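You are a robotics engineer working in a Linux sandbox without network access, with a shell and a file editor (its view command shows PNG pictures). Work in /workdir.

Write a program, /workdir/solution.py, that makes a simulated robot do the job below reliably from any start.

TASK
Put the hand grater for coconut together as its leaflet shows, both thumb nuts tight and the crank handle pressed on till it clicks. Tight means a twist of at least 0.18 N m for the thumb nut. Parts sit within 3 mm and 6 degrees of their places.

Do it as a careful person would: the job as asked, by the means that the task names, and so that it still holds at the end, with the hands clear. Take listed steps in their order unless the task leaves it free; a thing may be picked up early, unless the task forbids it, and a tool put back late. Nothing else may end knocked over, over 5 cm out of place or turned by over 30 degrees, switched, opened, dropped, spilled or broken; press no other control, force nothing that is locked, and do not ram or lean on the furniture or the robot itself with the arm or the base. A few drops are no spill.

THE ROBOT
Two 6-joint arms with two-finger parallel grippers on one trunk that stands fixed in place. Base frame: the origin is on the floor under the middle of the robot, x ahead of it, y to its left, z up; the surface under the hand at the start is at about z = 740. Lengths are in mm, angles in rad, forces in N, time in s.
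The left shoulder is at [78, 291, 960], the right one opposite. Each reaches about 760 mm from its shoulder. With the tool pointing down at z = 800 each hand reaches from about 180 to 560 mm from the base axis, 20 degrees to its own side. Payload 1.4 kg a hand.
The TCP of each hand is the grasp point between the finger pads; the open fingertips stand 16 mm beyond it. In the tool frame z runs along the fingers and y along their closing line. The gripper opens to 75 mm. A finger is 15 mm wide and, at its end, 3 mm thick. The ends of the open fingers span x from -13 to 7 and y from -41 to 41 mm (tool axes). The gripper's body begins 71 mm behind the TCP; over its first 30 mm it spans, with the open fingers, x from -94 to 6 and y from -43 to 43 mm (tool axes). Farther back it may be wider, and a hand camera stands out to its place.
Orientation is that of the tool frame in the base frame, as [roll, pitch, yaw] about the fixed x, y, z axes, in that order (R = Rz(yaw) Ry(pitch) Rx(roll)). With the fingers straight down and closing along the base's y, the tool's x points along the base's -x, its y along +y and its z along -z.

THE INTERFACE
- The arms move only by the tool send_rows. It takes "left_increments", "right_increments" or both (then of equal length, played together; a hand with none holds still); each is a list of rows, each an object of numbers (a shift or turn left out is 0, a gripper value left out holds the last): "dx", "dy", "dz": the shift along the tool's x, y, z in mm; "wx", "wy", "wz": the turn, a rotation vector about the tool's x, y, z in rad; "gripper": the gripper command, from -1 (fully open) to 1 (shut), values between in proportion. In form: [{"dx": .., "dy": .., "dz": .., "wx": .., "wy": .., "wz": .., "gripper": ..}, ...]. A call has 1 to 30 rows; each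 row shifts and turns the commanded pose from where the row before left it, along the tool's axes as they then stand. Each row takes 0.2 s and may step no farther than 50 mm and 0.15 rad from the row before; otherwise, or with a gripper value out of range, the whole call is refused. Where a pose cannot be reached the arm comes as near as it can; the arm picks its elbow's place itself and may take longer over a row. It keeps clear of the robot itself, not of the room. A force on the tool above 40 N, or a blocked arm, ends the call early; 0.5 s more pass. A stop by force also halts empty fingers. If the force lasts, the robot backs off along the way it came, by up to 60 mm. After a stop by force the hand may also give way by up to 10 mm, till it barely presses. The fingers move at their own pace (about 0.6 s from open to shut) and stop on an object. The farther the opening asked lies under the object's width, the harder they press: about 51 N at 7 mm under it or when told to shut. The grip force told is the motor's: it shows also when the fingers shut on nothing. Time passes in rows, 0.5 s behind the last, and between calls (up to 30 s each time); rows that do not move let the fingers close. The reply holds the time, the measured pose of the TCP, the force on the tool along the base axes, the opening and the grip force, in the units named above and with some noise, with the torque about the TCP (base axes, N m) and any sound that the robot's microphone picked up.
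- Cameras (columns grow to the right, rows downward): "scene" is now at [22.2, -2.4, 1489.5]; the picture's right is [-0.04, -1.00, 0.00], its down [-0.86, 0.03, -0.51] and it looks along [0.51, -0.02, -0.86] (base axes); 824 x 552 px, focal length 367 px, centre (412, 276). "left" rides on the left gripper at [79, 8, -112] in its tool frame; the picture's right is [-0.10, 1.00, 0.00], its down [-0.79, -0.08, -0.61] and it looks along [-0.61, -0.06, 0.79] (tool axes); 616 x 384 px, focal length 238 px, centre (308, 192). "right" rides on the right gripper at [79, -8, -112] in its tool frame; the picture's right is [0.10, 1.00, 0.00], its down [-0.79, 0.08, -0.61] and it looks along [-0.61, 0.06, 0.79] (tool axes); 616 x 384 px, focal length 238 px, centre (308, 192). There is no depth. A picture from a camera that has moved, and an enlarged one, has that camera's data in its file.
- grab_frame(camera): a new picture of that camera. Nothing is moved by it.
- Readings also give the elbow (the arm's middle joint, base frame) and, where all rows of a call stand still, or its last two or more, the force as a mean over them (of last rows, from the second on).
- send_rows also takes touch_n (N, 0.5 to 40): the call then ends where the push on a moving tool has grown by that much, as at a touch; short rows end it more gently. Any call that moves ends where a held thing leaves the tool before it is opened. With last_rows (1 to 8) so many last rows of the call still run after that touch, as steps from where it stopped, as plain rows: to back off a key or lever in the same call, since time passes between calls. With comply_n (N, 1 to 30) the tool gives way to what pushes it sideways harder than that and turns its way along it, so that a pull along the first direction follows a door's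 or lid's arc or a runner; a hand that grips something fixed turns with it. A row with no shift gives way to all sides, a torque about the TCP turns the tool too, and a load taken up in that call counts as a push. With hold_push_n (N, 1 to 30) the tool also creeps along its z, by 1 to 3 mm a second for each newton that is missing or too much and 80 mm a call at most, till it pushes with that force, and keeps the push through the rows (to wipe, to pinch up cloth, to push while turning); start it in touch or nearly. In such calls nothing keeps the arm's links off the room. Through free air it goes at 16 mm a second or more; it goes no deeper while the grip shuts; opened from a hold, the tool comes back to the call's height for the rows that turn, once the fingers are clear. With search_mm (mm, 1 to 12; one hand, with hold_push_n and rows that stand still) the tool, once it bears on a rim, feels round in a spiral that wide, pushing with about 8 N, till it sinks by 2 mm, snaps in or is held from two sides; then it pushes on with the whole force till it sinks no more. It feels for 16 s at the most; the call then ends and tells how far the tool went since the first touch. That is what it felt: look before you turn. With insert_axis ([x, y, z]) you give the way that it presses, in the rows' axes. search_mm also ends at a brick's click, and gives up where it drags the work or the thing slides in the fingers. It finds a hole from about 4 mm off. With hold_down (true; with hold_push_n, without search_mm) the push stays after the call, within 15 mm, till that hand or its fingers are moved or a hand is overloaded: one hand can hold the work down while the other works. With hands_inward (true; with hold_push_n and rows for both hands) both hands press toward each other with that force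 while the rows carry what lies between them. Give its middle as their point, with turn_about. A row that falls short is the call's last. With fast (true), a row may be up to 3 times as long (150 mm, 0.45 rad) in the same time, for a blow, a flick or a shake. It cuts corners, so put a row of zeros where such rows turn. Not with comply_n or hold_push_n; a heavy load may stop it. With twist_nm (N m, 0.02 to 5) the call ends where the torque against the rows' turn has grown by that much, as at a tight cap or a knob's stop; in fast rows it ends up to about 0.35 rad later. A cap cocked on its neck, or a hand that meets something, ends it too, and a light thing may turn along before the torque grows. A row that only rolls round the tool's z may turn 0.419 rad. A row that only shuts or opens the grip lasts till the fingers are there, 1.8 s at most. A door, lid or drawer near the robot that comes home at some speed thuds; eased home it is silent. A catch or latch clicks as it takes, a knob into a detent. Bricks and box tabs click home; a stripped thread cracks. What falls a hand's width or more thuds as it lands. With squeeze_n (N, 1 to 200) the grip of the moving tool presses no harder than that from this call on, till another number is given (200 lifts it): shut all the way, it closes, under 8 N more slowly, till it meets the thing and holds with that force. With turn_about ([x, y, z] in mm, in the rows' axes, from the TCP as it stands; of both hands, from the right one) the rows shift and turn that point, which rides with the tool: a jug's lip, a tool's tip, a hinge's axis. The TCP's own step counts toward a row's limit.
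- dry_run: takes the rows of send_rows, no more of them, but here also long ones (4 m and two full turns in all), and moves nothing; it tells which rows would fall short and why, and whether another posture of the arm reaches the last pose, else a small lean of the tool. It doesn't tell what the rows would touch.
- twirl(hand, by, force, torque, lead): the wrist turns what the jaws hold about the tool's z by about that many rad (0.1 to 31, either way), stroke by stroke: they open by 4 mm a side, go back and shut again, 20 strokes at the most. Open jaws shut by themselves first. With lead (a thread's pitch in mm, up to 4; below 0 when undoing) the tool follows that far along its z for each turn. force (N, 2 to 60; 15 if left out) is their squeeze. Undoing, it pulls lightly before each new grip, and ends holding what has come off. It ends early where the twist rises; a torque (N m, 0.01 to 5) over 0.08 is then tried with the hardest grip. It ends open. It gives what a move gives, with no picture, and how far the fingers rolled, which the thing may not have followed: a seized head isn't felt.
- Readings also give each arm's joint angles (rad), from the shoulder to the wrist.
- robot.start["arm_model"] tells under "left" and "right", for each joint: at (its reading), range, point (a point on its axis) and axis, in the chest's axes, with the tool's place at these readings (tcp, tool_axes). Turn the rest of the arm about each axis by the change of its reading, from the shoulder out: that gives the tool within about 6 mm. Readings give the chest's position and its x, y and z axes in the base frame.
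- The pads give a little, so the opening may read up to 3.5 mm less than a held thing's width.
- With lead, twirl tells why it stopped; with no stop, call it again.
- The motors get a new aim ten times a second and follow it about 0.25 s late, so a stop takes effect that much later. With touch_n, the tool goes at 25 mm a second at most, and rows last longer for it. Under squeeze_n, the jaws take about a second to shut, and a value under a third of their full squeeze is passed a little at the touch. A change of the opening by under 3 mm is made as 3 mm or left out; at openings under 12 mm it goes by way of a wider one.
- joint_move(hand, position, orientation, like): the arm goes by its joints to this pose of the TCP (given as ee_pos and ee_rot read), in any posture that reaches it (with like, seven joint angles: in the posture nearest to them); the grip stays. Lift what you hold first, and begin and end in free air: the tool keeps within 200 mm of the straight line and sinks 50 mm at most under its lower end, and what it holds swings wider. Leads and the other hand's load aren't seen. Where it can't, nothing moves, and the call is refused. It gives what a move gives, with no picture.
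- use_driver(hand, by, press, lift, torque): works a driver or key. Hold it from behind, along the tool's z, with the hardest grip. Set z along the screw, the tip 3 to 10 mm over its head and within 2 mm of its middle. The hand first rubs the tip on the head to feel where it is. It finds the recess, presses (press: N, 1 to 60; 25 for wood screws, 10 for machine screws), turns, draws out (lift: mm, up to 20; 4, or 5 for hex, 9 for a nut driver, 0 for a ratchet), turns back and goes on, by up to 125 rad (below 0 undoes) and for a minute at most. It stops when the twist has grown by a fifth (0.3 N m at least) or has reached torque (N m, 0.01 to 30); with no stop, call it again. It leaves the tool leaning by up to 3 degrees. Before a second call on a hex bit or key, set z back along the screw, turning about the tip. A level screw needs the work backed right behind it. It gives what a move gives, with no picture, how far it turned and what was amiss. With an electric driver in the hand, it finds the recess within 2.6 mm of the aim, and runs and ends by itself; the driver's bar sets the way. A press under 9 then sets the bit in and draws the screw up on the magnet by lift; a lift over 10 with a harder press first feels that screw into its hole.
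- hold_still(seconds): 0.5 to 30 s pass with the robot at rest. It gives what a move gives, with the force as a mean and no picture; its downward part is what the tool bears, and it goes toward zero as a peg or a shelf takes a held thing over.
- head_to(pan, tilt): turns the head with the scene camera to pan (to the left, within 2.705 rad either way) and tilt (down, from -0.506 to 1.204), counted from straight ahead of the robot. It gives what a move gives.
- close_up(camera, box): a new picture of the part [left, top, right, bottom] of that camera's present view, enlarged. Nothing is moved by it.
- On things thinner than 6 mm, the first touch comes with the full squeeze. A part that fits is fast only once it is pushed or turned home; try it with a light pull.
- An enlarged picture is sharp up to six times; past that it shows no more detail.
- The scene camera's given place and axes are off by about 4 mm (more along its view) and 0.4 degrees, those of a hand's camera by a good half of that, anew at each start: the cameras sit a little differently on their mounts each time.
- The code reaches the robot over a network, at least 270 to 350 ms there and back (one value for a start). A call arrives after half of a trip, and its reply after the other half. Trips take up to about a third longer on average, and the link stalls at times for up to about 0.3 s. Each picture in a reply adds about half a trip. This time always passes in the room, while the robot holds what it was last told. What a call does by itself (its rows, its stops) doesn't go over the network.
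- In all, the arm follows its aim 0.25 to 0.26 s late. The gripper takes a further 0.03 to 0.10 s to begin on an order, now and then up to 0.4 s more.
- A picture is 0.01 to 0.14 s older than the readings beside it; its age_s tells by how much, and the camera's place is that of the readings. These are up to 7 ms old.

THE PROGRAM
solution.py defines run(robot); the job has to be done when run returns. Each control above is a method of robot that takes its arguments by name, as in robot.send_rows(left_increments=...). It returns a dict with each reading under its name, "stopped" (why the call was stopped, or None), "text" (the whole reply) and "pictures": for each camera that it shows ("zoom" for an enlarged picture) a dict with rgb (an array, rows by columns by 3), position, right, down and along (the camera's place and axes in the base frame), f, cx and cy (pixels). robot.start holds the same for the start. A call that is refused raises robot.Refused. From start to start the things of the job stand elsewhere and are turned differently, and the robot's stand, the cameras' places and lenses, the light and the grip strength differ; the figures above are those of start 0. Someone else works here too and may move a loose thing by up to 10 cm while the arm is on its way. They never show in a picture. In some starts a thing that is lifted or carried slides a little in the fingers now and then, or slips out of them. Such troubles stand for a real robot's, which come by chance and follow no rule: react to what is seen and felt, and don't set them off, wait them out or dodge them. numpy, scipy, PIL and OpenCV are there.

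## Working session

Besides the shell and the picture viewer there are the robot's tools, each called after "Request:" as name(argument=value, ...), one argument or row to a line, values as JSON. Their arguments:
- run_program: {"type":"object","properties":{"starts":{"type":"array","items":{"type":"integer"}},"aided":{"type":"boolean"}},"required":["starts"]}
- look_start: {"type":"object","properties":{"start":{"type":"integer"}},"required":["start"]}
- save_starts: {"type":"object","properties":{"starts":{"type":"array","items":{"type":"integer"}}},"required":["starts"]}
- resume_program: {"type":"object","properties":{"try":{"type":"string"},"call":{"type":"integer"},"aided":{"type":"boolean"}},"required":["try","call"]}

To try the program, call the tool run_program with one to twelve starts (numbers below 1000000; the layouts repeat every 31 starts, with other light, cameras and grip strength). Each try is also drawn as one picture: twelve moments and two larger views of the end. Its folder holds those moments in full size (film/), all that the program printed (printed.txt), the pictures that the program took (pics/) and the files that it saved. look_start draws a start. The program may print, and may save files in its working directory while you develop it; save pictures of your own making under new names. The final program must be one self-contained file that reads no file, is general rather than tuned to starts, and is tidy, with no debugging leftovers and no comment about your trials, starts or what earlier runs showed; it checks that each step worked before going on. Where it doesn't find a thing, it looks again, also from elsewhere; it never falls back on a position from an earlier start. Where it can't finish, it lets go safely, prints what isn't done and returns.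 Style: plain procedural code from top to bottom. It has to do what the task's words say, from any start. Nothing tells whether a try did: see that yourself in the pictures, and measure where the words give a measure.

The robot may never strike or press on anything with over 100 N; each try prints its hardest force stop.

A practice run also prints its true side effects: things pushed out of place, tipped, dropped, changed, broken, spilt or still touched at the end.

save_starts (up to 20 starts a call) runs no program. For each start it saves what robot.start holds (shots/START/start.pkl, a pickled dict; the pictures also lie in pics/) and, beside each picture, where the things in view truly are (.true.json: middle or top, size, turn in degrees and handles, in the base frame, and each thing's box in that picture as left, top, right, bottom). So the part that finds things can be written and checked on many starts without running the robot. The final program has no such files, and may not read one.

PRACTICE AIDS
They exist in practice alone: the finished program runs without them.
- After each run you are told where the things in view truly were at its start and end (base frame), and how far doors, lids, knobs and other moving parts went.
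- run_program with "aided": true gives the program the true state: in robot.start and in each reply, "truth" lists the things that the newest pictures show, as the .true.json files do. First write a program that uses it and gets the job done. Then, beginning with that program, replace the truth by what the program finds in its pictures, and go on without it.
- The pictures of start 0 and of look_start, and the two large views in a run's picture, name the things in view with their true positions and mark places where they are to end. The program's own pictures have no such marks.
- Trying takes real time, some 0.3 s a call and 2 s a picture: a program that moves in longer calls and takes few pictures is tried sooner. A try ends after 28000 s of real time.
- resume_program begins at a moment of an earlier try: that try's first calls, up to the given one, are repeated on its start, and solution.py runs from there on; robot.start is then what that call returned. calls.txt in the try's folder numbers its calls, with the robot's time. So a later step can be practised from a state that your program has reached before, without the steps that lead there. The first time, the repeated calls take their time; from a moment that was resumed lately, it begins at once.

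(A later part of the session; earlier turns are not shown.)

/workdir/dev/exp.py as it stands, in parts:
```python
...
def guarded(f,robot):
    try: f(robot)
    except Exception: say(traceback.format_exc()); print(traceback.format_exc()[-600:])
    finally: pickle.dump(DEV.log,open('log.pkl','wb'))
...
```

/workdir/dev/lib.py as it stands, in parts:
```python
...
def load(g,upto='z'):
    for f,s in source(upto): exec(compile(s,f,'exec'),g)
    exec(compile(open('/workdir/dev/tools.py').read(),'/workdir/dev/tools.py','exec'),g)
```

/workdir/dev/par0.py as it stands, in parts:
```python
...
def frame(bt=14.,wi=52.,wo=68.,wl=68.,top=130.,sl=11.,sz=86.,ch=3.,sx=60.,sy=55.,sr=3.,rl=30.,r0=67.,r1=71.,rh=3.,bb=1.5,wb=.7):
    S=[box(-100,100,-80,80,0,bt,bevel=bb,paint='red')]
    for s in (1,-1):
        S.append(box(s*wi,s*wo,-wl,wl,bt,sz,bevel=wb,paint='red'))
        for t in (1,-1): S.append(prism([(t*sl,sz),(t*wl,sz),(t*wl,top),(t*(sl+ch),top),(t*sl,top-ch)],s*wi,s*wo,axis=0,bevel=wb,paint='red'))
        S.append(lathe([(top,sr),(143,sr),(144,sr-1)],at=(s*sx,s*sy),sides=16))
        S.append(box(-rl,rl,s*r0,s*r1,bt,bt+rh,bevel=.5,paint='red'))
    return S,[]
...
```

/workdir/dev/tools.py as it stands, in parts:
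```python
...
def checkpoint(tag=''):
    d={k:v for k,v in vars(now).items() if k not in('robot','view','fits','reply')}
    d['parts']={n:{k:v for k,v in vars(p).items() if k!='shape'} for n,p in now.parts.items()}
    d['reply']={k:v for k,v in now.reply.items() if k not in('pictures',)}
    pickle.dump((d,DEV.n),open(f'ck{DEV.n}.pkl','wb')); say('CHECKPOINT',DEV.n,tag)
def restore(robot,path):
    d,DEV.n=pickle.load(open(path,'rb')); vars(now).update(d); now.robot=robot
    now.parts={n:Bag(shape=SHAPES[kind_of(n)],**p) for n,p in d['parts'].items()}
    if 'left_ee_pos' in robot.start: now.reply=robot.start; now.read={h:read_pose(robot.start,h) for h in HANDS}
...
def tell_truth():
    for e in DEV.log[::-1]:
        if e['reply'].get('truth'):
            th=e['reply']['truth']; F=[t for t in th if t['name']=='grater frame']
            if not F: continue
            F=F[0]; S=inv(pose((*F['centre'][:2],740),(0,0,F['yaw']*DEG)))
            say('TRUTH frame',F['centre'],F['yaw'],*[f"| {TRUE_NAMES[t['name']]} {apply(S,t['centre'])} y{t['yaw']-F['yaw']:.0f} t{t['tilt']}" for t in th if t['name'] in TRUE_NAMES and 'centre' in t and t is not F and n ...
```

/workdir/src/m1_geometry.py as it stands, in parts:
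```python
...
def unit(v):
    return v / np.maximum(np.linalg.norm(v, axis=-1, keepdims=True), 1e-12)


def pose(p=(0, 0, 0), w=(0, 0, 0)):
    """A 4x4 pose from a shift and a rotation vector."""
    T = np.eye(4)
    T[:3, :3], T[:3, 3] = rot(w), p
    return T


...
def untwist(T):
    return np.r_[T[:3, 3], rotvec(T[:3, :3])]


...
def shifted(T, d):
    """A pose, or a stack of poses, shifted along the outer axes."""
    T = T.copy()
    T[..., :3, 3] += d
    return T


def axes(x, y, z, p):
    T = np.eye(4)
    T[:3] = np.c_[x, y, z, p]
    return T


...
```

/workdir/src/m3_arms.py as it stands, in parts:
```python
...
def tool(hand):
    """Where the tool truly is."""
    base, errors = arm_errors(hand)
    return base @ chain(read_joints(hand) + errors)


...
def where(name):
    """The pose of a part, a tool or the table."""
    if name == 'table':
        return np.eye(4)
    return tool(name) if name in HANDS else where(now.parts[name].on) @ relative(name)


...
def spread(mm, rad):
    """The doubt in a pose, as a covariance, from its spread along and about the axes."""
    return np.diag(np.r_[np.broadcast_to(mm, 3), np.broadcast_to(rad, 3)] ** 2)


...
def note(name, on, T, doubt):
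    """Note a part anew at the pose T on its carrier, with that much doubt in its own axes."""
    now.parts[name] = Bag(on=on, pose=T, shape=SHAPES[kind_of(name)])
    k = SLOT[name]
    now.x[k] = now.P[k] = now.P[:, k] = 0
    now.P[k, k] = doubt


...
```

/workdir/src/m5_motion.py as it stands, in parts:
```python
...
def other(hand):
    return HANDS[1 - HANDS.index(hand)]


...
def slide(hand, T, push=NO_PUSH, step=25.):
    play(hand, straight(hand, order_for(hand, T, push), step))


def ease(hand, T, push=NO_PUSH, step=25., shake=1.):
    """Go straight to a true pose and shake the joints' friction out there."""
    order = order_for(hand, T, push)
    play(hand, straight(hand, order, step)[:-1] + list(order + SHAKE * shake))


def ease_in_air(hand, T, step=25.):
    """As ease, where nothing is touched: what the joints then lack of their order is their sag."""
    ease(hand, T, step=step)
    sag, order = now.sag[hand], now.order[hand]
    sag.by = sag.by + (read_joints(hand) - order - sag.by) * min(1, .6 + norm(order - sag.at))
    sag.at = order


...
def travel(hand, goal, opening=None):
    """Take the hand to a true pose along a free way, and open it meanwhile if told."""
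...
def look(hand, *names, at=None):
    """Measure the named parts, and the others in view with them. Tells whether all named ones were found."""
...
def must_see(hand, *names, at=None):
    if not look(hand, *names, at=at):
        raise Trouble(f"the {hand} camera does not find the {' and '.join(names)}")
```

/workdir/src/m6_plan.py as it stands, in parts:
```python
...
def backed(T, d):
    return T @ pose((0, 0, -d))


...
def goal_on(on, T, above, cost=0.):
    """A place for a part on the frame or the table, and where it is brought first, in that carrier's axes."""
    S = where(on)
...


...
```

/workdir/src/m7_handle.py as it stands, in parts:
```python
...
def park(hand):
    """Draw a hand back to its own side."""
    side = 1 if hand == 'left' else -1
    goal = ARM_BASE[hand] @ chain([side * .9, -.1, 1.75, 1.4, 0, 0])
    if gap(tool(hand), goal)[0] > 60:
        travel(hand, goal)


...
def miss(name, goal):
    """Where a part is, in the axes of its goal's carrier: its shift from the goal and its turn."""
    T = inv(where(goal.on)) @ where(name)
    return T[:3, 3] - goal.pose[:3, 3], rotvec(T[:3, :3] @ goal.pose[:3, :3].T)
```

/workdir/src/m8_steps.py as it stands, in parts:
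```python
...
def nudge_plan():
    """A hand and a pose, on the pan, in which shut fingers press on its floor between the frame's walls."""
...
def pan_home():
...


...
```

```bash
cd /workdir; cat src/m6_plan.py src/m7_handle.py src/m8_steps.py
```

```text
# ---------------------------------------------------------------- choosing hands and grips

def grips_at(point, closing, width, opening, tilts=range(-60, 61, 10), down=(0, 0, -1), cost=0., beyond=0.):
    """Grips that close on a point of a part along a line, either way round, tilted about that line."""
    found = []
    for y in (np.array(closing, float), -np.array(closing, float)):
        for tilt in tilts:
            z = rot(y * tilt * DEG) @ down
            found.append(Bag(T=axes(np.cross(y, z), y, z, point) @ pose((2, 0, -beyond)), width=width, opening=opening,
                             cost=cost + (tilt / 60) ** 2))
    return found


def spins(axis, step):
    return [pose(w=np.array(axis) * a * DEG) for a in range(0, 360, step)]


def spun(grips, turns):
    return [Bag(**{**vars(grip), 'T': S @ grip.T}) for S in turns for grip in grips]


HALF_TURNS = spins(UP, 180)
GRIPS = dict(
    pan=spun(sum([grips_at((x, 63.7, 29), (0, 1, 0), 2.6, 16, tilts=range(-40, 41, 10), cost=abs(x) / 80) for x in (0, 22, -22)]
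                 + [grips_at((46.7, y, 27), (1, 0, 0), 2.6, 16, cost=.5) for y in (0, 46, -46)], []), HALF_TURNS),
    block=spun(grips_at((0, 14, 33), (1, 0, 0), 23, 44), HALF_TURNS),
    roller=spun(grips_at((2, 0, 0), (0, 1, 0), 46, 70, tilts=range(-45, 46, 15)), spins((1, 0, 0), 15)),
    hopper=grips_at((0, 0, 36), (0, 1, 0), 56, 75) + grips_at((0, 0, 36), (1, 0, 0), 66, 75, cost=.3),
    nut=spun(grips_at((0, 0, 21), (0, 1, 0), 26, 48, tilts=range(-45, 46, 15)), spins(UP, 15)[:12]),
    crank=grips_at((21.7, 0, -28), (1, 0, 0), 6.6, 26, down=(0, -1, 0), beyond=7, tilts=range(-40, 41, 10))
    + grips_at((21.7, 0, -28), (1, 0, 0), 6.6, 26, down=(0, 1, 0), beyond=7, tilts=range(-40, 41, 10)),
    pusher=spun(grips_at((0, 0, 73), (0, 1, 0), 30, 54, tilts=range(-60, 61, 15)), spins(UP, 15)[:12]),
    frame=spun(sum([grips_at((60, y, 104), (1, 0, 0), 16, 40) for y in (-45, 45)], []), HALF_TURNS))
AHEAD = 45.


def backed(T, d):
    return T @ pose((0, 0, -d))


def pick_poses(T):
    """The poses that a pick with the tool at T goes through."""
    return [T, backed(T, AHEAD / 2), backed(T, AHEAD), shifted(T, UP * 35)]


def strain(hand, stacks):
    """A cost for how near the joints come to their limits in these poses; endless if too near."""
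    room = np.min([joint_room(hand, T) for T in stacks], 0)
    return np.where(room > .04, 1.5 * np.exp(-room / .12), np.inf)


def crowding(poses, opening, things):
    """A cost for how near the gripper comes to things in these poses; endless if too near."""
    least = np.inf
    for T in poses:
        least = min(least, hand_room(T, opening, things))
        if least < 1.5:
            return np.inf
    return 1.5 * np.exp(-least / 3)


def choose(name, goals, start=None, hands=HANDS, upright=False, patience=400):
    """The best hand, grip and goal to take a part from its pose to one of the goals, or None.

    A goal has the part's pose T, the shift to it from where the part is brought first (above), and a cost.
    """
    grips, things, best = GRIPS[kind_of(name)], obstacles([name]), None
    if not goals:
        return None
    G, start = np.array([grip.T for grip in grips]), where(name) if start is None else start
    take, put = start @ G, np.array([goal.T for goal in goals])[:, None] @ G
    above = np.array([goal.above for goal in goals])[:, None]
    costs = np.array([strain(hand, pick_poses(take)) + strain(hand, [put, shifted(put, above), backed(put, 30)]) for hand in hands])
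    costs += np.array([grip.cost for grip in grips]) + np.array([goal.cost for goal in goals])[:, None]
    costs += 2 + take[:, 2, 2] + put[..., 2, 2] + (np.where(put[..., 2, 2] < -.998, 0, np.inf) if upright else 0)
    at_start, checks = {}, 0
    for index in np.argsort(costs, axis=None):
        h, k, g = np.unravel_index(index, costs.shape)
        if costs[h, k, g] >= (best.cost - .15 if best else np.inf) or checks > patience:
            break
        if g not in at_start:
            at_start[g] = crowding(pick_poses(take[g])[:3], grips[g].opening, things + [(now.parts[name].shape, start)])
        cost = costs[h, k, g] + at_start[g]
        if cost < (best.cost if best else np.inf):
            T, checks = put[k, g], checks + 1
            cost += crowding([T, shifted(T, goals[k].above / 2), backed(T, 30)], grips[g].width + 10, things)
            if cost < (best.cost if best else np.inf):
                best = Bag(hand=hands[h], grip=grips[g], goal=goals[k], cost=cost)
    return best


def goal_on(on, T, above, cost=0.):
    """A place for a part on the frame or the table, and where it is brought first, in that carrier's axes."""
    S = where(on)
    return Bag(on=on, pose=T, T=S @ T, above=S[:3, :3] @ above, way=-unit(np.array(above, float)), far=norm(above), cost=cost)


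def pan_goals():
    """The gripper is too wide for the walls, so the pan is set down short, if need be with its far end raised."""
    goals = [goal_on('frame', S @ pose((0, -72, 22.5), (pitch * DEG, 0, 0)) @ pose((0, 72 - short, 0)) @ turn,
                     S[:3, :3] @ (0, -45, 120), pitch / 25 + short / 100)
             for S in HALF_TURNS for turn in HALF_TURNS for short in (30, 36, 44, 53) for pitch in (0, 8, 15)]
    others = obstacles(['pan', 'frame'])
    return [goal for goal in goals if room_for(SHAPES['pan'], goal.T, others) > 3]


# ---------------------------------------------------------------- picking up and letting go

def park(hand):
    """Draw a hand back to its own side."""
    side = 1 if hand == 'left' else -1
    goal = ARM_BASE[hand] @ chain([side * .9, -.1, 1.75, 1.4, 0, 0])
    if gap(tool(hand), goal)[0] > 60:
        travel(hand, goal)


def reach_for(hand, name, grip):
    """Bring the open fingers round a part, looking at it on the way."""
    park(other(hand))
    travel(hand, backed(where(name) @ grip.T, AHEAD), grip.opening)
    must_see(hand, name)
    ease_in_air(hand, backed(where(name) @ grip.T, AHEAD / 2))
    must_see(hand, name)
    ease(hand, where(name) @ grip.T, step=12., shake=.8)


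def pick(hand, name, grip):
    reach_for(hand, name, grip)
    T = twist(untwist(inv(tool(hand)) @ where(name) @ grip.T) * (1, 0, 1, 0, 1, 0)) @ inv(grip.T)
    set_grip(hand, 0)
    if not -4.5 < opening_of(hand) - grip.width < 3:
        set_grip(hand, grip.opening)
        slide(hand, backed(tool(hand), AHEAD))
        raise Trouble(f'the fingers did not close well on the {name}')
    note(name, hand, T, grip_spread(T, 1.5, .035))
    slide(hand, shifted(tool(hand), UP * 35), step=15.)
    must_see(hand, name)


def let_go(hand, on, width, doubt=spread(1.5, .03)):
    """Stop pushing, open the fingers and draw back; the part is then noted on the table or the frame."""
    name, T = held_by(hand), tool(hand)
    note(name, on, inv(where(on)) @ where(name), doubt)
    slide(hand, T)
    set_grip(hand, width + 10)
    slide(hand, backed(T, 30), step=10.)


def aim(hand, goal, shift=0):
    """The tool's pose that brings its part to the goal, which is told on the frame or the table."""
    return shifted(where(goal.on) @ goal.pose, shift) @ inv(relative(held_by(hand)))


def miss(name, goal):
    """Where a part is, in the axes of its goal's carrier: its shift from the goal and its turn."""
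    T = inv(where(goal.on)) @ where(name)
    return T[:3, 3] - goal.pose[:3, 3], rotvec(T[:3, :3] @ goal.pose[:3, :3].T)
# ---------------------------------------------------------------- putting a part into a fit

def toward(goal):
    return where(goal.on)[:3, :3] @ goal.way


def left_to_go(name, goal):
    return -miss(name, goal)[0] @ goal.way


def mouth_of(name, goal):
    """How far before its goal a part begins to come near what is there."""
    things = [(now.parts[n].shape, where(n)) for n in now.parts if n == 'frame' or now.parts[n].on == 'frame']
    T = where(goal.on) @ goal.pose
    return next((back for back in np.arange(goal.far, 0, -1.)
                 if room_for(now.parts[name].shape, shifted(T, -toward(goal) * back), things, 6.) < 4.5), 0)


def line_up(hand, goal, back, mm, deg):
    """Hold the part that far before its goal, and look and correct till it is in line."""
    name = held_by(hand)
    for tries in range(7):
        ease_in_air(hand, aim(hand, goal, -toward(goal) * back), step=15.)
        must_see(hand, name, 'frame')
        off, turned = miss(name, goal)
        say('line up', off, turned / DEG)
        if max(norm(np.cross(off, goal.way)) / mm, norm(turned) / (deg * DEG)) < 1 + .15 * tries:
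            break


def advance(hand, goal, back, push):
    """Ease the part on till it is that far before its goal, pushing so hard. Tells by how much it fell short."""
    name = held_by(hand)
    ease(hand, aim(hand, goal, -toward(goal) * back), toward(goal) * push, step=8.)
    doubt_more(name, grip_spread(relative(name), .3, .012))
    must_see(hand, name, 'frame')
    say('advance', back, push, miss(name, goal)[0], miss(name, goal)[1] / DEG)
    return left_to_go(name, goal) - back


def put_in(hand, goal, mm, deg, pushes=(1.5, 3, 5, 8), near=1.2):
    """Carry the held part to a fit and put it in; where it catches, draw it back and line it up anew."""
    name = held_by(hand)
    travel(hand, aim(hand, goal, goal.above))
    must_see(hand, name, 'frame')
    mouth = mouth_of(name, goal)
    say('mouth', mouth)
    for _ in range(5):
        line_up(hand, goal, mouth, mm, deg)
        stops = np.arange(mouth - 10, 4, -25)
        if all(any(advance(hand, goal, back, push) < 3 for push in (0, 2.5)) for back in stops):
            if any(advance(hand, goal, 0, push) < near for push in pushes):
                return
        slide(hand, shifted(tool(hand), toward(goal) * (left_to_go(name, goal) - mouth - 2)), step=10.)
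    raise Trouble(f'the {name} does not go in')


# ---------------------------------------------------------------- the leaflet's steps

def nudge_plan():
    """A hand and a pose, on the pan, in which shut fingers press on its floor between the frame's walls."""
    things, best = obstacles(['pan']), None
    ends = [where('pan'), where('frame') @ pan_home()]
    for y in (0, 15, -15, 30, -30):
        for tip in grips_at((0, y, 0), (1, 0, 0), 0, 0, tilts=range(-45, 46, 5), beyond=16, cost=abs(y) / 60):
            tip.T = shifted(tip.T, UP * (3 - apply(tip.T, gripper_shape(0).corners)[:, 2].min()))
            for hand in HANDS:
                cost = tip.cost + strain(hand, [S @ T for S in ends for T in (tip.T, backed(tip.T, 50))])
                if cost < (best.cost if best else np.inf):
                    cost += sum(crowding([shifted(S @ tip.T, UP * 8), backed(S @ tip.T, 50)], 0, things + [(SHAPES['pan'], S)])
                                for S in ends)
                    if cost < (best.cost if best else np.inf):
                        best = Bag(hand=hand, T=tip.T, cost=cost)
    return best


def pan_home():
    return pose((0, 0, 18)) @ HALF_TURNS[int(relative('pan')[0, 0] < 0)]


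def nudge_pan(force=5.):
    """Press on the pan's floor and draw the pan to the middle of the frame."""
    plan, home = nudge_plan(), goal_on('frame', pan_home(), UP)
    hand = plan.hand
    say('nudge', hand, plan.cost, untwist(plan.T))
    park(other(hand))

    def tip():
        return where('frame') @ shifted(home.pose, miss('pan', home)[0]) @ plan.T

    travel(hand, backed(tip(), 50), 0)
    must_see(hand, 'pan', 'frame')
    ease_in_air(hand, shifted(tip(), UP * 8), step=15.)
    must_see(hand, 'pan', 'frame')
    ease(hand, tip(), -UP * force, step=5.)
    start, lead = tool(hand), np.zeros(3)
    for _ in range(12):
        off = where('frame')[:3, :3] @ (miss('pan', home)[0] * (1, 1, 0))
        say('pan', rel('pan'), 'lead', lead, 'tip', (inv(where('pan')) @ tool(hand))[:3, 3])
        if norm(off) < 1.:
            break
        before = tool(hand)[:3, 3]
        lead -= off * min(1, 25 / norm(off))
        ease(hand, shifted(start, lead), -UP * force, step=5.)
        moved = (tool(hand)[:3, 3] - before) * (1, 1, 0)
        note('pan', 'frame', inv(where('frame')) @ shifted(where('pan'), moved), spread([1 + .3 * norm(moved)] * 2 + [1], (.02, .01, .03)))
        look(hand, 'pan', 'frame')
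    here = axes(*start[:3, :3].T, tool(hand)[:3, 3])
    ease(hand, here, -UP * force, shake=.7)
    slide(hand, shifted(here, UP * 20), step=8.)
    doubt_more('pan', spread((1.5, 1.5, .5), (.01, .01, .02)))
    must_see(hand, 'pan', 'frame')
    say('pan', rel('pan'))
    slide(hand, backed(tip(), 50))


def block_goals(sides):
    return [goal_on('frame', HALF_TURNS[k] @ pose((60, 0, 82)) @ turn, UP * 68) for k in sides for turn in HALF_TURNS]


def roller_goals():
    return [goal_on('frame', S @ pose((0, 0, 100)) @ turn, UP * 62) for S in HALF_TURNS for turn in spins((1, 0, 0), 15)]
```

```bash
cd /workdir; for f in dev/lib.py dev/tools.py dev/exp.py dev/offline.py dev/dims.py dev/ovs.py dev/d.sh dev/sheet.py tmp/p1.py; do echo "## $f"; cat $f; done; ls shots/0 shots/0/pics runs; ls start0/pics
```

```text
## dev/lib.py
"""dev loader: exec the modules into the caller's globals"""
import glob,sys,pickle,json,time
sys.path.insert(0,'/workdir/dev')
def source(upto='z'):
    return [(f,open(f).read()) for f in sorted(glob.glob('/workdir/src/m*.py')) if f.split('/')[-1][:len(upto)]<=upto]
def load(g,upto='z'):
    for f,s in source(upto): exec(compile(s,f,'exec'),g)
    exec(compile(open('/workdir/dev/tools.py').read(),'/workdir/dev/tools.py','exec'),g)
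## dev/tools.py
import pickle,json,time,os
from sheet import sheet
np.set_printoptions(precision=2,suppress=True,linewidth=200)
TRUE_NAMES={'grater frame':'frame','catch pan':'pan','bearing block':'block','pinned roller':'roller','feed hopper':'hopper','wooden pusher':'pusher','crank handle':'crank','thumb nut':'nut'}
def truth_poses(things):
    out={};cnt={}
    for t in things:
        k=TRUE_NAMES.get(t['name'])
        if not k or 'centre' not in t: continue
        n=k
        if k in('block','nut'): cnt[k]=cnt.get(k,0)+1; n=f'{k} {cnt[k]}'
        x,y,z=t['centre']; a=t['yaw']*DEG
        if k=='roller': T=pose((x,y,763),(0,0,a+np.pi/2))@pose((-15,0,0))
        elif k=='crank': T=pose((x,y,753.5),(0,0,a-np.pi/2))@pose(w=(88*DEG,0,0))@pose((-34.5,0,27))
        else: T=pose((x,y,740),(0,0,a))
        out[n]=T
    return out
def overlay(view,names=None,scale=1,poses=None):
    im=cv2.resize(view.rgb,None,fx=scale,fy=scale,interpolation=cv2.INTER_CUBIC).copy()
    for n in names or now.parts:
        T=poses[n] if poses else inv(camera(view.hand))@where(n)
        p=edge_points(view,SHAPES[kind_of(n)],T,covers_in(view,n),spacing=3/scale)
        for x,y in (p.u+.5)*scale-.5: im[int(round(y)),int(round(x))]=(0,255,255)
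    return im

def say(*a):
    open('dbg.txt','a').write(f"[{DEV.n}|{now.reply.get('time',0) if hasattr(now,'reply') else 0:.0f}] "+' '.join(str(x) for x in a)+'\n')
DEV=Bag(n=0,log=[],views=0)
def brief(r,h):
    return f"pos {np.array(r[h+'_ee_pos'])} F {np.array(r[h+'_ft_force'])} M {np.array(r[h+'_torque'])} w {r[h+'_gripper_width']} g {r[h+'_grasp_force']}"
def wrap_dev():
    g=globals(); call0=g['call']; look0=g['look']
    def call_(name,**a):
        try: r=call0(name,**a)
        except Trouble as e: say('REFUSED',e); raise
        finally: DEV.n+=1
        hs=[h for h in HANDS if h+'_increments' in a or a.get('hand')==h]
        if name not in('grab_frame','close_up'):
            extra=[l for l in r['text'].split('\n') if not any(l.startswith(k) for k in ('left_','right_','time','chest','head'))]
            say(name,{k:(len(v) if k.endswith('increments') else v) for k,v in a.items()},*[brief(r,h) for h in hs if h+'_ee_pos' in r],'STOP '+r['stopped'] if r.get('stopped') else '',*extra)
        DEV.log.append(dict(n=DEV.n,name=name,args=a,reply={k:v for k,v in r.items() if k!='pictures'}))
        return r
    def look_(hand,*names,**k):
        C0=tool(hand); t=time.time(); ok=look0(hand,*names,**k); d=gap(C0,tool(hand))
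        say(f'look {hand} {names} ok={bool(ok)} f={now.view.f:.0f} {time.time()-t:.1f}s corr {d[0]:.1f}mm {d[1]/DEG:.2f}deg',*[f"{n[:3]}{n[-1] if ' ' in n else ''} {f.count}/{f.quality*100:.0f}/{f.painted*100:.0f}/{f.surprise:.1f}"+('' if f.good else '!') for n,f in now.fits.items() if f])
        keep_view(now.view)
        return ok
    g['call']=call_; g['look']=look_
def keep_view(v):
    os.makedirs('ov',exist_ok=True); cv2.imwrite(f'ov/{DEV.n:04d}.jpg',overlay(v)[...,::-1],[1,90])
    pickle.dump(dict(hand=v.hand,rgb=v.rgb,f=v.f,centre=v.centre,read=v.read,opening=opening_of(v.hand),C=camera(v.hand),mount=mount(v.hand),parts={n:(p.on,where(n)) for n,p in now.parts.items()},
        good={n:bool(f and f.good) for n,f in getattr(now,'fits',{}).items()}),open(f'ov/{DEV.n:04d}.pkl','wb'))
def checkpoint(tag=''):
    d={k:v for k,v in vars(now).items() if k not in('robot','view','fits','reply')}
    d['parts']={n:{k:v for k,v in vars(p).items() if k!='shape'} for n,p in now.parts.items()}
    d['reply']={k:v for k,v in now.reply.items() if k not in('pictures',)}
    pickle.dump((d,DEV.n),open(f'ck{DEV.n}.pkl','wb')); say('CHECKPOINT',DEV.n,tag)
def restore(robot,path):
    d,DEV.n=pickle.load(open(path,'rb')); vars(now).update(d); now.robot=robot
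    now.parts={n:Bag(shape=SHAPES[kind_of(n)],**p) for n,p in d['parts'].items()}
    if 'left_ee_pos' in robot.start: now.reply=robot.start; now.read={h:read_pose(robot.start,h) for h in HANDS}
def from_truth(things):
    for n,T in truth_poses(things).items(): note(n,'table',T,flat_spread(T,1,.015) if n not in('crank','roller') else spread(2,.05))
def rel(n,on='frame'):
    d=untwist(inv(where(on))@where(n)); return np.r_[d[:3],d[3:]/DEG]
def err(h,T):
    S=tool(h); return np.r_[S[:3,3]-T[:3,3],rotvec(S[:3,:3]@T[:3,:3].T)/DEG]

def ground_from_truth(things):
    g=np.full(CELLS,TABLE); X,Y=np.meshgrid(*[CORNER[i]+CELL*(np.arange(CELLS[i])+.5) for i in (0,1)],indexing='ij')
    for t in things:
        if t['name'] in TRUE_NAMES or 'size' not in t or 'centre' not in t or t['foot_top_z'][0]<700: continue
        a=t['yaw']*DEG; dx,dy=X-t['centre'][0],Y-t['centre'][1]; u,v=dx*np.cos(a)+dy*np.sin(a),-dx*np.sin(a)+dy*np.cos(a)
        m=(np.abs(u)<t['size'][0]/2+10)&(np.abs(v)<t['size'][1]/2+10); g[m]=np.maximum(g[m],t['foot_top_z'][1])
    now.ground=g
def aided_begin(robot):
    begin(robot); things=robot.start['truth']; from_truth(things); ground_from_truth(things)
def tell_truth():
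    for e in DEV.log[::-1]:
        if e['reply'].get('truth'):
            th=e['reply']['truth']; F=[t for t in th if t['name']=='grater frame']
            if not F: continue
            F=F[0]; S=inv(pose((*F['centre'][:2],740),(0,0,F['yaw']*DEG)))
            say('TRUTH frame',F['centre'],F['yaw'],*[f"| {TRUE_NAMES[t['name']]} {apply(S,t['centre'])} y{t['yaw']-F['yaw']:.0f} t{t['tilt']}" for t in th if t['name'] in TRUE_NAMES and 'centre' in t and t is not F and norm(apply(S,t['centre'])[:2])<150 and t['centre'][2]>768]); return
## dev/exp.py
import sys,traceback; sys.path.insert(0,'/workdir/dev')
import lib; lib.load(globals()); wrap_dev()
def guarded(f,robot):
    try: f(robot)
    except Exception: say(traceback.format_exc()); print(traceback.format_exc()[-600:])
    finally: pickle.dump(DEV.log,open('log.pkl','wb'))
def show(p): say('PLAN',p.hand,f'cost {p.cost:.2f}','grip',untwist(p.grip.T),'goal',untwist(p.goal.pose))
## dev/offline.py
import sys; sys.path.insert(0,'/workdir/dev'); import lib; lib.load(globals())
import glob
def things_of(s):
    th={}
    for f in glob.glob(f'/workdir/shots/{s}/pics/*.true.json'):
        for t in json.load(open(f))['things']: th[(t['name'],tuple(t.get('centre',())))]=t
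    return list(th.values())
class Fake:
    Refused=ValueError
    def __init__(s,k): s.start=pickle.load(open(f'/workdir/shots/{k}/start.pkl','rb'))
def setup(k):
    begin(Fake(k)); th=things_of(k); from_truth(th); ground_from_truth(th)
def label_image(view):
    """paint index per pixel by painter's order; -1 none"""
    lab=np.full(view.rgb.shape[:2],-1,np.int16); items=[]
    for n,p in now.parts.items():
        T=inv(camera(view.hand))@where(n)
        for s in p.shape.solids:
            C=apply(T,s.corners)
            if C[:,2].min()>20: items.append((norm(C.mean(0)),C,PAINTS.index(s.paint)+10*NAMES.index(n)))
    for s in view.gripper[0]: items.append((0,apply(view.gripper[1],s.corners),-2))
    for d,C,k in sorted(items,key=lambda i:-i[0]): cv2.fillConvexPoly(lab,cv2.convexHull(np.int32(np.clip(project(view,C),-5000,5000)*8)),int(k),shift=3)
    return lab
## dev/dims.py
"""refit part dimensions on saved views (ov/*.pkl)"""
import sys; sys.path.insert(0,'/workdir/dev'); import lib; lib.load(globals())
import glob
def load_view(path):
    d=pickle.load(open(path,'rb')); g=np.log(cv2.GaussianBlur(d['rgb'].astype(np.float32),(0,0),.7)+18)
    return Bag(hand=d['hand'],rgb=d['rgb'],f=d['f'],centre=d['centre'],edges=None,C=d['C'],parts=d['parts'],good=d['good'],path=path,opening=d['opening'],mount=d['mount'],
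      image=np.dstack([g.mean(2),1.6*(g[...,0]-g[...,1]),1.2*(g[...,2]-g[...,1])]),paints=paint_maps(d['rgb']),gripper=(finger_solids(d['opening']),inv(d['mount']),1.5))
def covers(v,name): return [v.gripper]+[(SHAPES[kind_of(n)].solids,inv(v.C)@T,1.) for n,(on,T) in v.parts.items() if n!=name]
def fit_dims(views,name,make,par,steps,rounds=2,doubt=np.diag(np.r_[[1.5]*3,[.01]*3]**2),width=1.):
    Ts=[inv(v.C)@v.parts[name][1] for v in views]; cov=[covers(v,name) for v in views]
    def score(par):
        b=shape(make(**par)); tot=cnt=0
        for v,T,c in zip(views,Ts,cov):
            p=edge_points(v,b,T,c)
            if len(p.u)<12: continue
            o,s=edges_near(v,p,3); tot+=(s*np.exp(-.5*(o/width)**2)).max(1).sum(); cnt+=len(o)
        return tot/cnt
    for r in range(rounds):
        b=shape(make(**par))
        for i,v in enumerate(views):
            f=refine(v,b,Ts[i],Ts[i],doubt,cov[i])
            if f: Ts[i]=f.T
        for k,vals in steps.items():
            sc=[score({**par,k:par[k]+d}) for d in vals]; print(k,[f'{par[k]+d:.1f}:{s:.3f}' for d,s in zip(vals,sc)],flush=True); par[k]+=vals[int(np.argmax(sc))]
    return par,Ts
## dev/ovs.py
import sys,cv2,glob; sys.path.insert(0,'/workdir/dev')
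from sheet import sheet
run=glob.glob(f'/workdir/runs/{int(sys.argv[1]):03d}_*')[0]; w=[int(a) for a in sys.argv[2:]]
sheet([cv2.imread(f'{run}/ov/{k:04d}.jpg')[...,::-1] for k in w],'/workdir/tmp/a.png',3 if len(w)>4 else 2,w)
## dev/d.sh
#!/bin/bash
# usage: d.sh RUN [from-call] [max lines] [keep-pattern] : compact debug log (default: only say() lines and failed looks)
f=$(ls -d runs/$(printf %03d $1)_*)/dbg.txt
sed -E "s/ (left|right) joints allow.*//; s/send_rows \{'(left|right)_increments': ([0-9]+)/rows \1 \2/; s/ +/ /g; s/\[ /[/g; s/ \]/]/g" $f | awk -F'[][|]' -v n=${2:-0} '($2=="" || $2+0>=n || $0 !~ /^\[/)' | grep -E "${4:-.}" | { if [ -z "$4" ]; then grep -vE "\] (rows .*g [0-9.-]+ ?$|hold_still \{[^}]*\} ?$|look .*ok=True)"; else cat; fi; } | cut -c1-220 | head -${3:-50}
## dev/sheet.py
import numpy as np, cv2
def sheet(ims,path,cols=3,labels=None,scale=1):
    h=max(i.shape[0] for i in ims); w=max(i.shape[1] for i in ims); rows=(len(ims)+cols-1)//cols
    W=np.zeros((rows*h,cols*w,3),np.uint8)
    for k,i in enumerate(ims):
        i=np.ascontiguousarray(i).copy()
        if labels: cv2.putText(i,str(labels[k]),(4,16),0,.55,(255,255,0),2)
        W[k//cols*h:k//cols*h+i.shape[0],k%cols*w:k%cols*w+i.shape[1]]=i
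    if scale!=1: W=cv2.resize(W,None,fx=scale,fy=scale,interpolation=cv2.INTER_AREA)
    cv2.imwrite(path,W[:,:,::-1])
## tmp/p1.py
import sys; sys.path.insert(0,'/workdir/dev')
import lib; lib.load(globals())
def layout(i):
    import glob
    things=[]
    for f in sorted(glob.glob(f'shots/{i}/pics/*.true.json')):
        for t in json.load(open(f))['things']:
            if not any(u['name']==t['name'] and u.get('centre')==t.get('centre') for u in things): things.append(t)
    return things
def G(name,T,above,cost=0): return Bag(on='frame',pose=T,T=where('frame')@T,above=np.array(above,float),cost=cost)
if __name__=='__main__':
  for i in range(20):
    st=pickle.load(open(f'shots/{i}/start.pkl','rb')); begin(Bag(start=st)); from_truth(layout(i))
    s=f"{i} {where('frame')[:2,3]} "; t=time.time()
    miss=[n for n in NAMES if n not in now.parts]
    def tr(n,goals):
        global s
        if n not in now.parts: s+=f' | {n} ?'; return
        p=choose(n,goals)
        if p:
            T=p.goal.T@p.grip.T; s+=f" | {n} {p.hand[0]} {p.cost:.1f} t{np.degrees(np.arccos(-T[2,2])):.0f}"
        else: s+=f' | {n} NO'
        return p
    p=tr('pan',pan_goals()); s+=str(untwist(p.goal.pose)[1].round())+'/'+str(np.degrees(np.arccos(p.goal.pose[2,2])).round()) if p else ''; s+=f" rol {rel('roller')[:2]}"
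    note('pan','frame',pose((0,0,14)),[1]*6)
    for k,n in enumerate(('block 1','block 2')):
        tr(n,[G(n,HALF_TURNS[k]@pose((60,0,81.6))@S2,UP*66) for S2 in HALF_TURNS]); note(n,'frame',HALF_TURNS[k]@pose((60,0,81.6)),[1]*6)
    tr('roller',[G('roller',S@pose((0,0,99.6))@S2,UP*60) for S in HALF_TURNS for S2 in spins((1,0,0),15)])
    note('roller','frame',pose((0,0,99.6)),[1]*6)
    tr('hopper',[G('hopper',S@pose((0,0,127.6)),UP*35) for S in HALF_TURNS])
    print(s,f'{time.time()-t:.1f}s')
runs:
001_start0
003_start0
004_start0
005_start0
006_start3
007_start3
008_start0
009_start0
010_start0
011_start0
012_start0
013_start0

shots/0:
pics
start.pkl

shots/0/pics:
000_left.json
000_left.png
000_left.true.json
000_right.json
000_right.png
000_right.true.json
000_scene.json
000_scene.png
000_scene.true.json
000_left.json
000_left.png
000_right.json
000_right.png
000_scene.json
000_scene.png
```

View /workdir/start0/pics/000_scene.png

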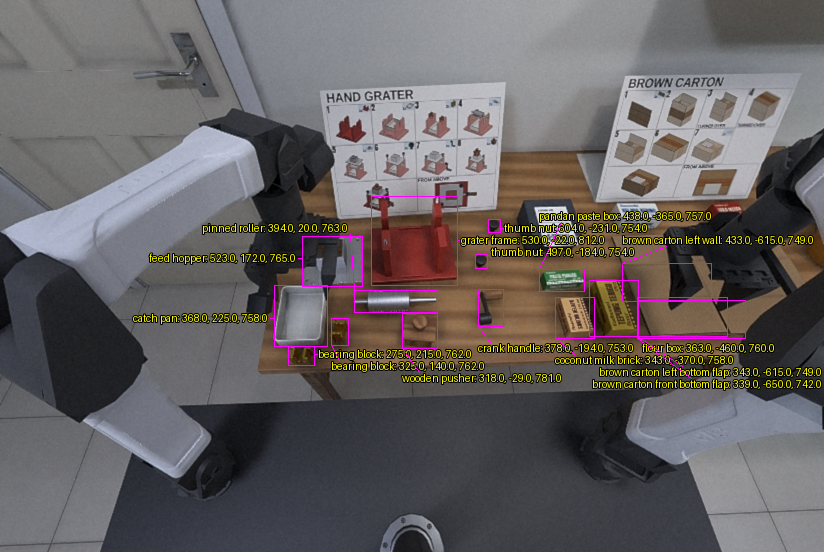

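```bash
cd /workdir; python - <<'E'
s=open('src/m8_steps.py').read()
a=s.index('def nudge_pan'); b=s.index('def block_goals')
s=s[:a]+'''def note_pan(shift, mm):
    """Note the pan anew, shifted on the frame: it lies flat between the ridges, or else with one end on a ridge."""
    T = inv(where('frame')) @ shifted(where('pan'), shift)
    x, y = T[:2, 3]
    tilt = np.clip((abs(y) - 4) / 3, 0, 1) * 4 / (132 - min(abs(y), 60))
    unsure = 1. if 3 < abs(y) + mm and abs(y) - mm < 8 else .2
    T = pose((x, y, 18 + 63 * tilt), (np.sign(y) * tilt, 0, 0)) @ pose(w=(0, 0, np.arctan2(T[1, 0], T[0, 0])))
    note('pan', 'frame', T, spread((min(mm, 2.5), mm, unsure), (unsure / 63, .003, .025)))


def nudge_pan(force=3.):
    """Press on the pan's floor and draw the pan to the middle of the frame."""
    plan, home = nudge_plan(), goal_on('frame', pan_home(), UP)
    hand = plan.hand
    say('nudge', hand, plan.cost, untwist(plan.T))
    park(other(hand))

    def tip():
        return where('frame') @ shifted(home.pose, miss('pan', home)[0]) @ plan.T

    def way_home():
        return where('frame')[:3, :3] @ (miss('pan', home)[0] * (-1, -1, 0))

    travel(hand, backed(tip(), 50), 0)
    must_see(hand, 'pan', 'frame')
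    ease_in_air(hand, shifted(tip(), UP * 8), step=15.)
    must_see(hand, 'pan', 'frame')
    ease(hand, tip(), -UP * force, step=5.)
    look(hand, 'pan', 'frame')
    turned, friction = tool(hand)[:3, :3].T, 1.
    for _ in range(12):
        way, before = way_home(), tool(hand)[:3, 3]
        say('pan', rel('pan'), 'friction', friction, 'tip', (inv(where('pan')) @ tool(hand))[:3, 3])
        if norm(way) < 1.:
            break
        step = way * min(1, 25 / norm(way))
        ease(hand, axes(*turned, before + step), unit(step) * friction - UP * force, step=5.)
        moved = (tool(hand)[:3, 3] - before) * (1, 1, 0)
        note_pan(moved, 1 + .3 * norm(moved))
        look(hand, 'pan', 'frame')
        lack = (step - way + way_home()) @ unit(step)
        friction = np.clip(friction + np.clip(.25 * lack, -.6, .6), 0, 4)
    here = axes(*turned, tool(hand)[:3, 3])
    ease(hand, here, shake=.7)
    slide(hand, shifted(here, UP * 20), step=8.)
    note_pan(0, 1.5)
    must_see(hand, 'pan', 'frame')
    say('pan', rel('pan'))
    slide(hand, backed(tip(), 50))


'''+s[b:]
open('src/m8_steps.py','w').write(s)
E
cat > solution.py <<'E'
exec(open('/workdir/dev/exp.py').read())
def main(robot):
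    restore(robot,'/workdir/runs/013_start0/ck33.pkl')
    note_pan(0,1.)
    nudge_pan(); tell_truth(); checkpoint('pan in')
def run(robot): guarded(main,robot)
E
sed -n 30,36p runs/013_start0/calls.txt | cut -c1-150; ls runs/013_start0
```

```text
30 49.1 s send_rows
31 50.3 s send_rows
32 52.0 s send_rows
33 52.2 s close_up
34 59.4 s send_rows
35 64.9 s send_rows
36 65.2 s close_up
calls.txt
ck12.pkl
ck33.pkl
ck67.pkl
ck92.pkl
dbg.txt
film
film.png
log.pkl
ov
pics
printed.txt
solution.py
```

Request:
resume_program(
  try="013_start0",
  call=33,
  aided=true,
)

```text
start 0: the program ran to its end; ended at 87 s after 17 calls; force stops 0; side effects: none; picture: runs/014_start0/film.png
truly, at the start (base frame, mm): grater frame middle [530.0, -22.0, 812.0], turned 92.0 degrees; catch pan middle [368.0, 225.0, 758.0], turned -90.0 degrees; bearing block middle [275.0, 215.0, 762.0], turned -5.0 degrees; bearing block middle [325.0, 140.0, 762.0], turned 84.0 degrees; pinned roller middle [394.0, 20.0, 763.0], turned -180.0 degrees; feed hopper middle [523.0, 172.0, 765.0], turned -88.0 degrees; wooden pusher middle [318.0, -29.0, 781.0], turned 83.0 degrees; crank handle middle [378.0, -194.0, 753.0], turned 6.0 degrees; thumb nut middle [497.0, -184.0, 754.0], turned -178.0 degrees; thumb nut middle [604.0, -231.0, 754.0], turned -161.0 degrees; flour box middle [363.0, -460.0, 760.0], turned 0.0 degrees; coconut milk brick middle [343.0, -370.0, 758.0], turned 2.0 degrees; brown carton left bottom flap middle [343.0, -615.0, 749.0], turned to 0.0 degrees (shut 90.0, open 0.0); pandan paste box middle [438.0, -365.0, 757.0], turned -87.0 degrees; brown carton front bottom flap middle [339.0, -650.0, 742.0], turned to 0.0 degrees (shut 90.0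, open 0.0); brown carton left wall middle [433.0, -615.0, 749.0], turned to 2.0 degrees (shut 90.0, open 0.0)
truly, at the end (base frame, mm): grater frame middle [530.0, -22.0, 812.0], turned 92.0 degrees; catch pan middle [528.0, -23.0, 778.0], turned 92.0 degrees; bearing block middle [275.0, 215.0, 762.0], turned -5.0 degrees; bearing block middle [325.0, 140.0, 762.0], turned 84.0 degrees; pinned roller middle [394.0, 20.0, 763.0], turned -180.0 degrees; feed hopper middle [523.0, 172.0, 765.0], turned -88.0 degrees; wooden pusher middle [318.0, -29.0, 781.0], turned 83.0 degrees; crank handle middle [378.0, -194.0, 753.0], turned 6.0 degrees; thumb nut middle [497.0, -184.0, 754.0], turned -178.0 degrees; thumb nut middle [604.0, -231.0, 754.0], turned -161.0 degrees; grater leaflet middle [755.0, -37.0, 873.0], turned -87.0 degrees; shipping label middle [553.0, -360.0, 815.0], turned -90.0 degrees; label feeder middle [579.0, -360.0, 777.0], turned -90.0 degrees; pandan paste box middle [438.0, -365.0, 757.0], turned -87.0 degrees; coconut milk brick middle [343.0, -370.0, 758.0], turned 2.0 degrees
truly, parts that move: brown carton left bottom flap turns from 90 (shut) to 0 (open) degrees: 0 at the start, 0 to 0 on the way, 0 at the end; brown carton front bottom flap turns from 90 (shut) to 0 (open) degrees: 0 at the start, 0 to 0 on the way, 0 at the end; brown carton left wall turns from 90 (shut) to 0 (open) degrees: 2 at the start, 2 to 2 on the way, 2 at the end
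```

```bash
cd /workdir; dev/d.sh 14 0 40 "pan|TRUTH"
```

```text
[36|64] look right ('pan', 'frame') ok=True f=354 1.7s corr 7.7mm 0.73deg fra 326/69/68/1.3 hop 274/72/99/1.8 pan 314/66/100/3.4 rol 98/77/86/2.1 nut1 48/73/62/1.3 nut2 52/77/58/1.0
[38|68] look right ('pan', 'frame') ok=True f=334 1.1s corr 2.1mm 0.15deg fra 280/77/79/2.1 hop 173/78/80/0.5 pan 335/64/100/1.4 rol 57/71/70/1.3 nut2 36/77/42/0.7
[40|71] look right ('pan', 'frame') ok=True f=329 1.7s corr 1.6mm 0.25deg fra 278/77/78/1.7 hop 166/80/81/0.6 pan 328/65/100/1.2 rol 60/75/72/1.3 nut2 42/78/36/0.7
[40|71] pan [-1.78 37.43 20.45 2.3 0.29 -1.] friction 1.0 tip [1.18 10.85 23.63]
[42|74] look right ('pan', 'frame') ok=True f=238 1.2s corr 0.8mm 0.26deg fra 434/70/96/3.8 hop 244/73/89/4.8 pan 291/69/99/1.2 rol 19/58/100/1.1! nut1 40/59/60/3.3 nut2 54/62/54/3.1
[42|74] pan [-2.25 14.91 20.7 0.9 0.04 -0.67] friction 1.6 tip [2.47 7.1 22.01]
[44|78] look right ('pan', 'frame') ok=True f=238 1.8s corr 1.6mm 0.24deg fra 472/70/97/2.1 hop 168/78/82/1.0 pan 305/66/96/2.0 nut2 35/76/63/0.7
[44|78] pan [-0.46 2.54 19.07 1.24 0.02 -0.91] friction 2.2 tip [1.46 3.03 24.04]
[46|81] look right ('pan', 'frame') ok=True f=238 1.4s corr 0.9mm 0.08deg fra 441/71/95/1.0 hop 115/81/73/0.6 pan 315/64/98/2.3 nut2 18/75/67/0.4
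[46|81] pan [-0.51 0.41 19.08 1.11 0.04 -0.88] friction 2.3247300956545685 tip [0.27 -0.74 24.]
[49|85] look right ('pan', 'frame') ok=True f=238 1.2s corr 1.2mm 0.25deg fra 468/71/94/1.2 hop 138/78/83/1.1 pan 328/61/98/3.9 nut1 25/73/40/1.2 nut2 24/74/75/0.4
[49|85] pan [0.28 0.2 18.11 0.48 -0.01 -0.74]
[50|87] TRUTH frame [530.0, -22.0, 812.0] 92.0 | pan [-0.93 2.03 38.] y0 t2
[50|87] CHECKPOINT 50 pan in
```

```bash
cd /workdir; dev/d.sh 13 0 40 "TRUTH"; python dev/ovs.py 14 46 49 && echo ok; python - <<'E'
import pickle
L=pickle.load(open('/workdir/runs/014_start0/log.pkl','rb'))
for e in L:
    for t in e['reply'].get('truth',[]) or []:
        if t['name']=='catch pan': print(e['n'],e['name'],t)
E
```

```text
[33|52] TRUTH frame [530.0, -22.0, 812.0] 92.0 | pan [-2.67 38.12 39.] y0 t3
[67|115] TRUTH frame [530.0, -22.0, 812.0] 92.0 | pan [-2.96 1.1 36.] y1 t0
[92|154] TRUTH frame [530.0, -22.0, 812.0] 92.0 | pan [-2.96 1.1 36.] y1 t0 | block [-60.03 0.1 104.] y-180 t0
ok
34 send_rows {'name': 'catch pan', 'centre': [492.0, -26.0, 779.0], 'size': [96.0, 130.0, 36.0], 'yaw': 92.0, 'tilt': 3, 'foot_top_z': [758.0, 801.0]}
35 send_rows {'name': 'catch pan', 'centre': [492.0, -26.0, 779.0], 'size': [96.0, 130.0, 36.0], 'yaw': 92.0, 'tilt': 3, 'foot_top_z': [758.0, 801.0]}
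36 close_up {'name': 'catch pan', 'centre': [492.0, -26.0, 779.0], 'size': [96.0, 130.0, 36.0], 'yaw': 92.0, 'tilt': 3, 'foot_top_z': [758.0, 801.0]}
37 send_rows {'name': 'catch pan', 'centre': [492.0, -26.0, 779.0], 'size': [96.0, 130.0, 36.0], 'yaw': 92.0, 'tilt': 3, 'foot_top_z': [758.0, 801.0]}
38 close_up {'name': 'catch pan', 'centre': [492.0, -26.0, 779.0], 'size': [96.0, 130.0, 36.0], 'yaw': 92.0, 'tilt': 3, 'foot_top_z': [758.0, 801.0]}
39 send_rows {'name': 'catch pan', 'centre': [492.0, -26.0, 779.0], 'size': [96.0, 130.0, 36.0], 'yaw': 92.0, 'tilt': 3, 'foot_top_z': [758.0, 801.0]}
40 close_up {'name': 'catch pan', 'centre': [492.0, -26.0, 779.0], 'size': [96.0, 130.0, 36.0], 'yaw': 92.0, 'tilt': 3, 'foot_top_z': [758.0, 801.0]}
41 send_rows {'name': 'catch pan', 'centre': [515.0, -24.0, 779.0], 'size': [96.0, 130.0, 36.0], 'yaw': 92.0, 'tilt': 2, 'foot_top_z': [758.0, 800.0]}
42 grab_frame {'name': 'catch pan', 'centre': [515.0, -24.0, 779.0], 'size': [96.0, 130.0, 36.0], 'yaw': 92.0, 'tilt': 2, 'foot_top_z': [758.0, 800.0]}
43 send_rows {'name': 'catch pan', 'centre': [526.0, -23.0, 779.0], 'size': [96.0, 130.0, 36.0], 'yaw': 92.0, 'tilt': 2, 'foot_top_z': [758.0, 799.0]}
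44 grab_frame {'name': 'catch pan', 'centre': [526.0, -23.0, 779.0], 'size': [96.0, 130.0, 36.0], 'yaw': 92.0, 'tilt': 2, 'foot_top_z': [758.0, 799.0]}
45 send_rows {'name': 'catch pan', 'centre': [528.0, -23.0, 778.0], 'size': [96.0, 130.0, 36.0], 'yaw': 92.0, 'tilt': 2, 'foot_top_z': [758.0, 799.0]}
46 grab_frame {'name': 'catch pan', 'centre': [528.0, -23.0, 778.0], 'size': [96.0, 130.0, 36.0], 'yaw': 92.0, 'tilt': 2, 'foot_top_z': [758.0, 799.0]}
47 send_rows {'name': 'catch pan', 'centre': [528.0, -23.0, 778.0], 'size': [96.0, 130.0, 36.0], 'yaw': 92.0, 'tilt': 2, 'foot_top_z': [758.0, 799.0]}
48 send_rows {'name': 'catch pan', 'centre': [528.0, -23.0, 778.0], 'size': [96.0, 130.0, 36.0], 'yaw': 92.0, 'tilt': 2, 'foot_top_z': [758.0, 799.0]}
49 grab_frame {'name': 'catch pan', 'centre': [528.0, -23.0, 778.0], 'size': [96.0, 130.0, 36.0], 'yaw': 92.0, 'tilt': 2, 'foot_top_z': [758.0, 799.0]}
50 send_rows {'name': 'catch pan', 'centre': [528.0, -23.0, 778.0], 'size': [96.0, 130.0, 36.0], 'yaw': 92.0, 'tilt': 2, 'foot_top_z': [758.0, 799.0]}
```

View /workdir/tmp/a.png

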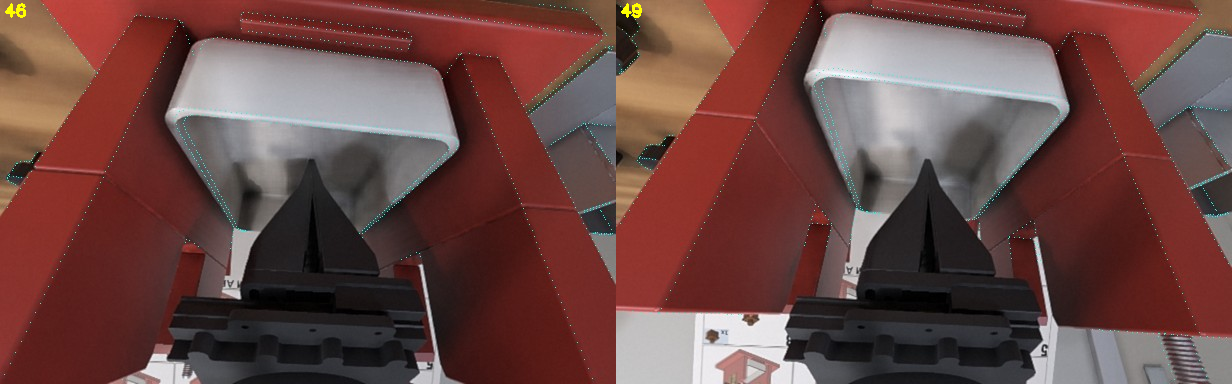

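```bash
cd /workdir; cat tmp/z7.py; python - <<'E'
import pickle
L=pickle.load(open('/workdir/runs/013_start0/log.pkl','rb'))
last=None
for e in L:
    for t in e['reply'].get('truth',[]) or []:
        if t['name']=='catch pan' and 33<e['n']<70 and t!=last: print(e['n'],t['centre'],t['yaw'],t['tilt'],t['foot_top_z']); last=t
E
```

```text
exec(open('/workdir/dev/dims.py').read())
ims=[]
def rect(v,name,o,a,b,ra,rb,s=12):
    T=inv(v.C)@v.parts[name][1]; T=refine(v,SHAPES[kind_of(name)],T,T,spread(1.5,.01),covers(v,name)).T
    A,B=np.meshgrid(np.arange(ra[0],ra[1],1/s),np.arange(rb[1],rb[0],-1/s))
    u=project(v,apply(T,np.array(o)+A[...,None]*a+B[...,None]*b)); im=cv2.remap(v.rgb,np.float32(u),None,cv2.INTER_CUBIC)
    im=np.uint8(255*np.clip(im/np.percentile(im,98),0,1)**.8).copy()
    for k in range(int(ra[0]),int(ra[1]),5): cv2.line(im,(int((k-ra[0])*s),0),(int((k-ra[0])*s),8),(0,255,255)); cv2.putText(im,str(k),(int((k-ra[0])*s),20),0,.35,(0,255,255))
    for k in range(int(rb[0]),int(rb[1]),5): cv2.line(im,(0,int((rb[1]-k)*s)),(8,int((rb[1]-k)*s)),(0,255,255)); cv2.putText(im,str(k),(10,int((rb[1]-k)*s)),0,.35,(0,255,255))
    for k in range(int(ra[0]),int(ra[1]),5):
        for l in range(int(rb[0]),int(rb[1]),5): cv2.circle(im,(int((k-ra[0])*s),int((rb[1]-l)*s)),1,(0,255,255))
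    print(inv(T)[:3,3]); return im
if __name__=='__main__':
  for r,n in (('008',44),('008',48),('012',17),('012',25)):
    v=load_view(f'runs/{r}_start0/ov/{n:04d}.pkl'); x=-30 if r=='008' else 30
    ims.append(rect(v,'frame',(x,0,0),np.array([0,1,0]),np.array([0,0,1]),(55,90),(0,35)))
  for r,n in (('008',44),('008',48),('012',17),('012',25)):
    v=load_view(f'runs/{r}_start0/ov/{n:04d}.pkl'); x=-45 if r=='008' else 10
    ims.append(rect(v,'frame',(0,0,16),np.array([0,1,0]),np.array([1,0,0]),(55,90),(x,x+35)))
  sheet(ims,'tmp/a.png',4)
34 [492.0, -26.0, 779.0] 92.0 3 [758.0, 801.0]
40 [511.0, -22.0, 779.0] 92.0 3 [758.0, 800.0]
42 [528.0, -21.0, 776.0] 92.0 0 [758.0, 794.0]
44 [533.0, -21.0, 776.0] 92.0 0 [758.0, 794.0]
56 [530.0, -25.0, 776.0] 93.0 0 [758.0, 794.0]
65 [529.0, -25.0, 776.0] 93.0 0 [758.0, 794.0]
```

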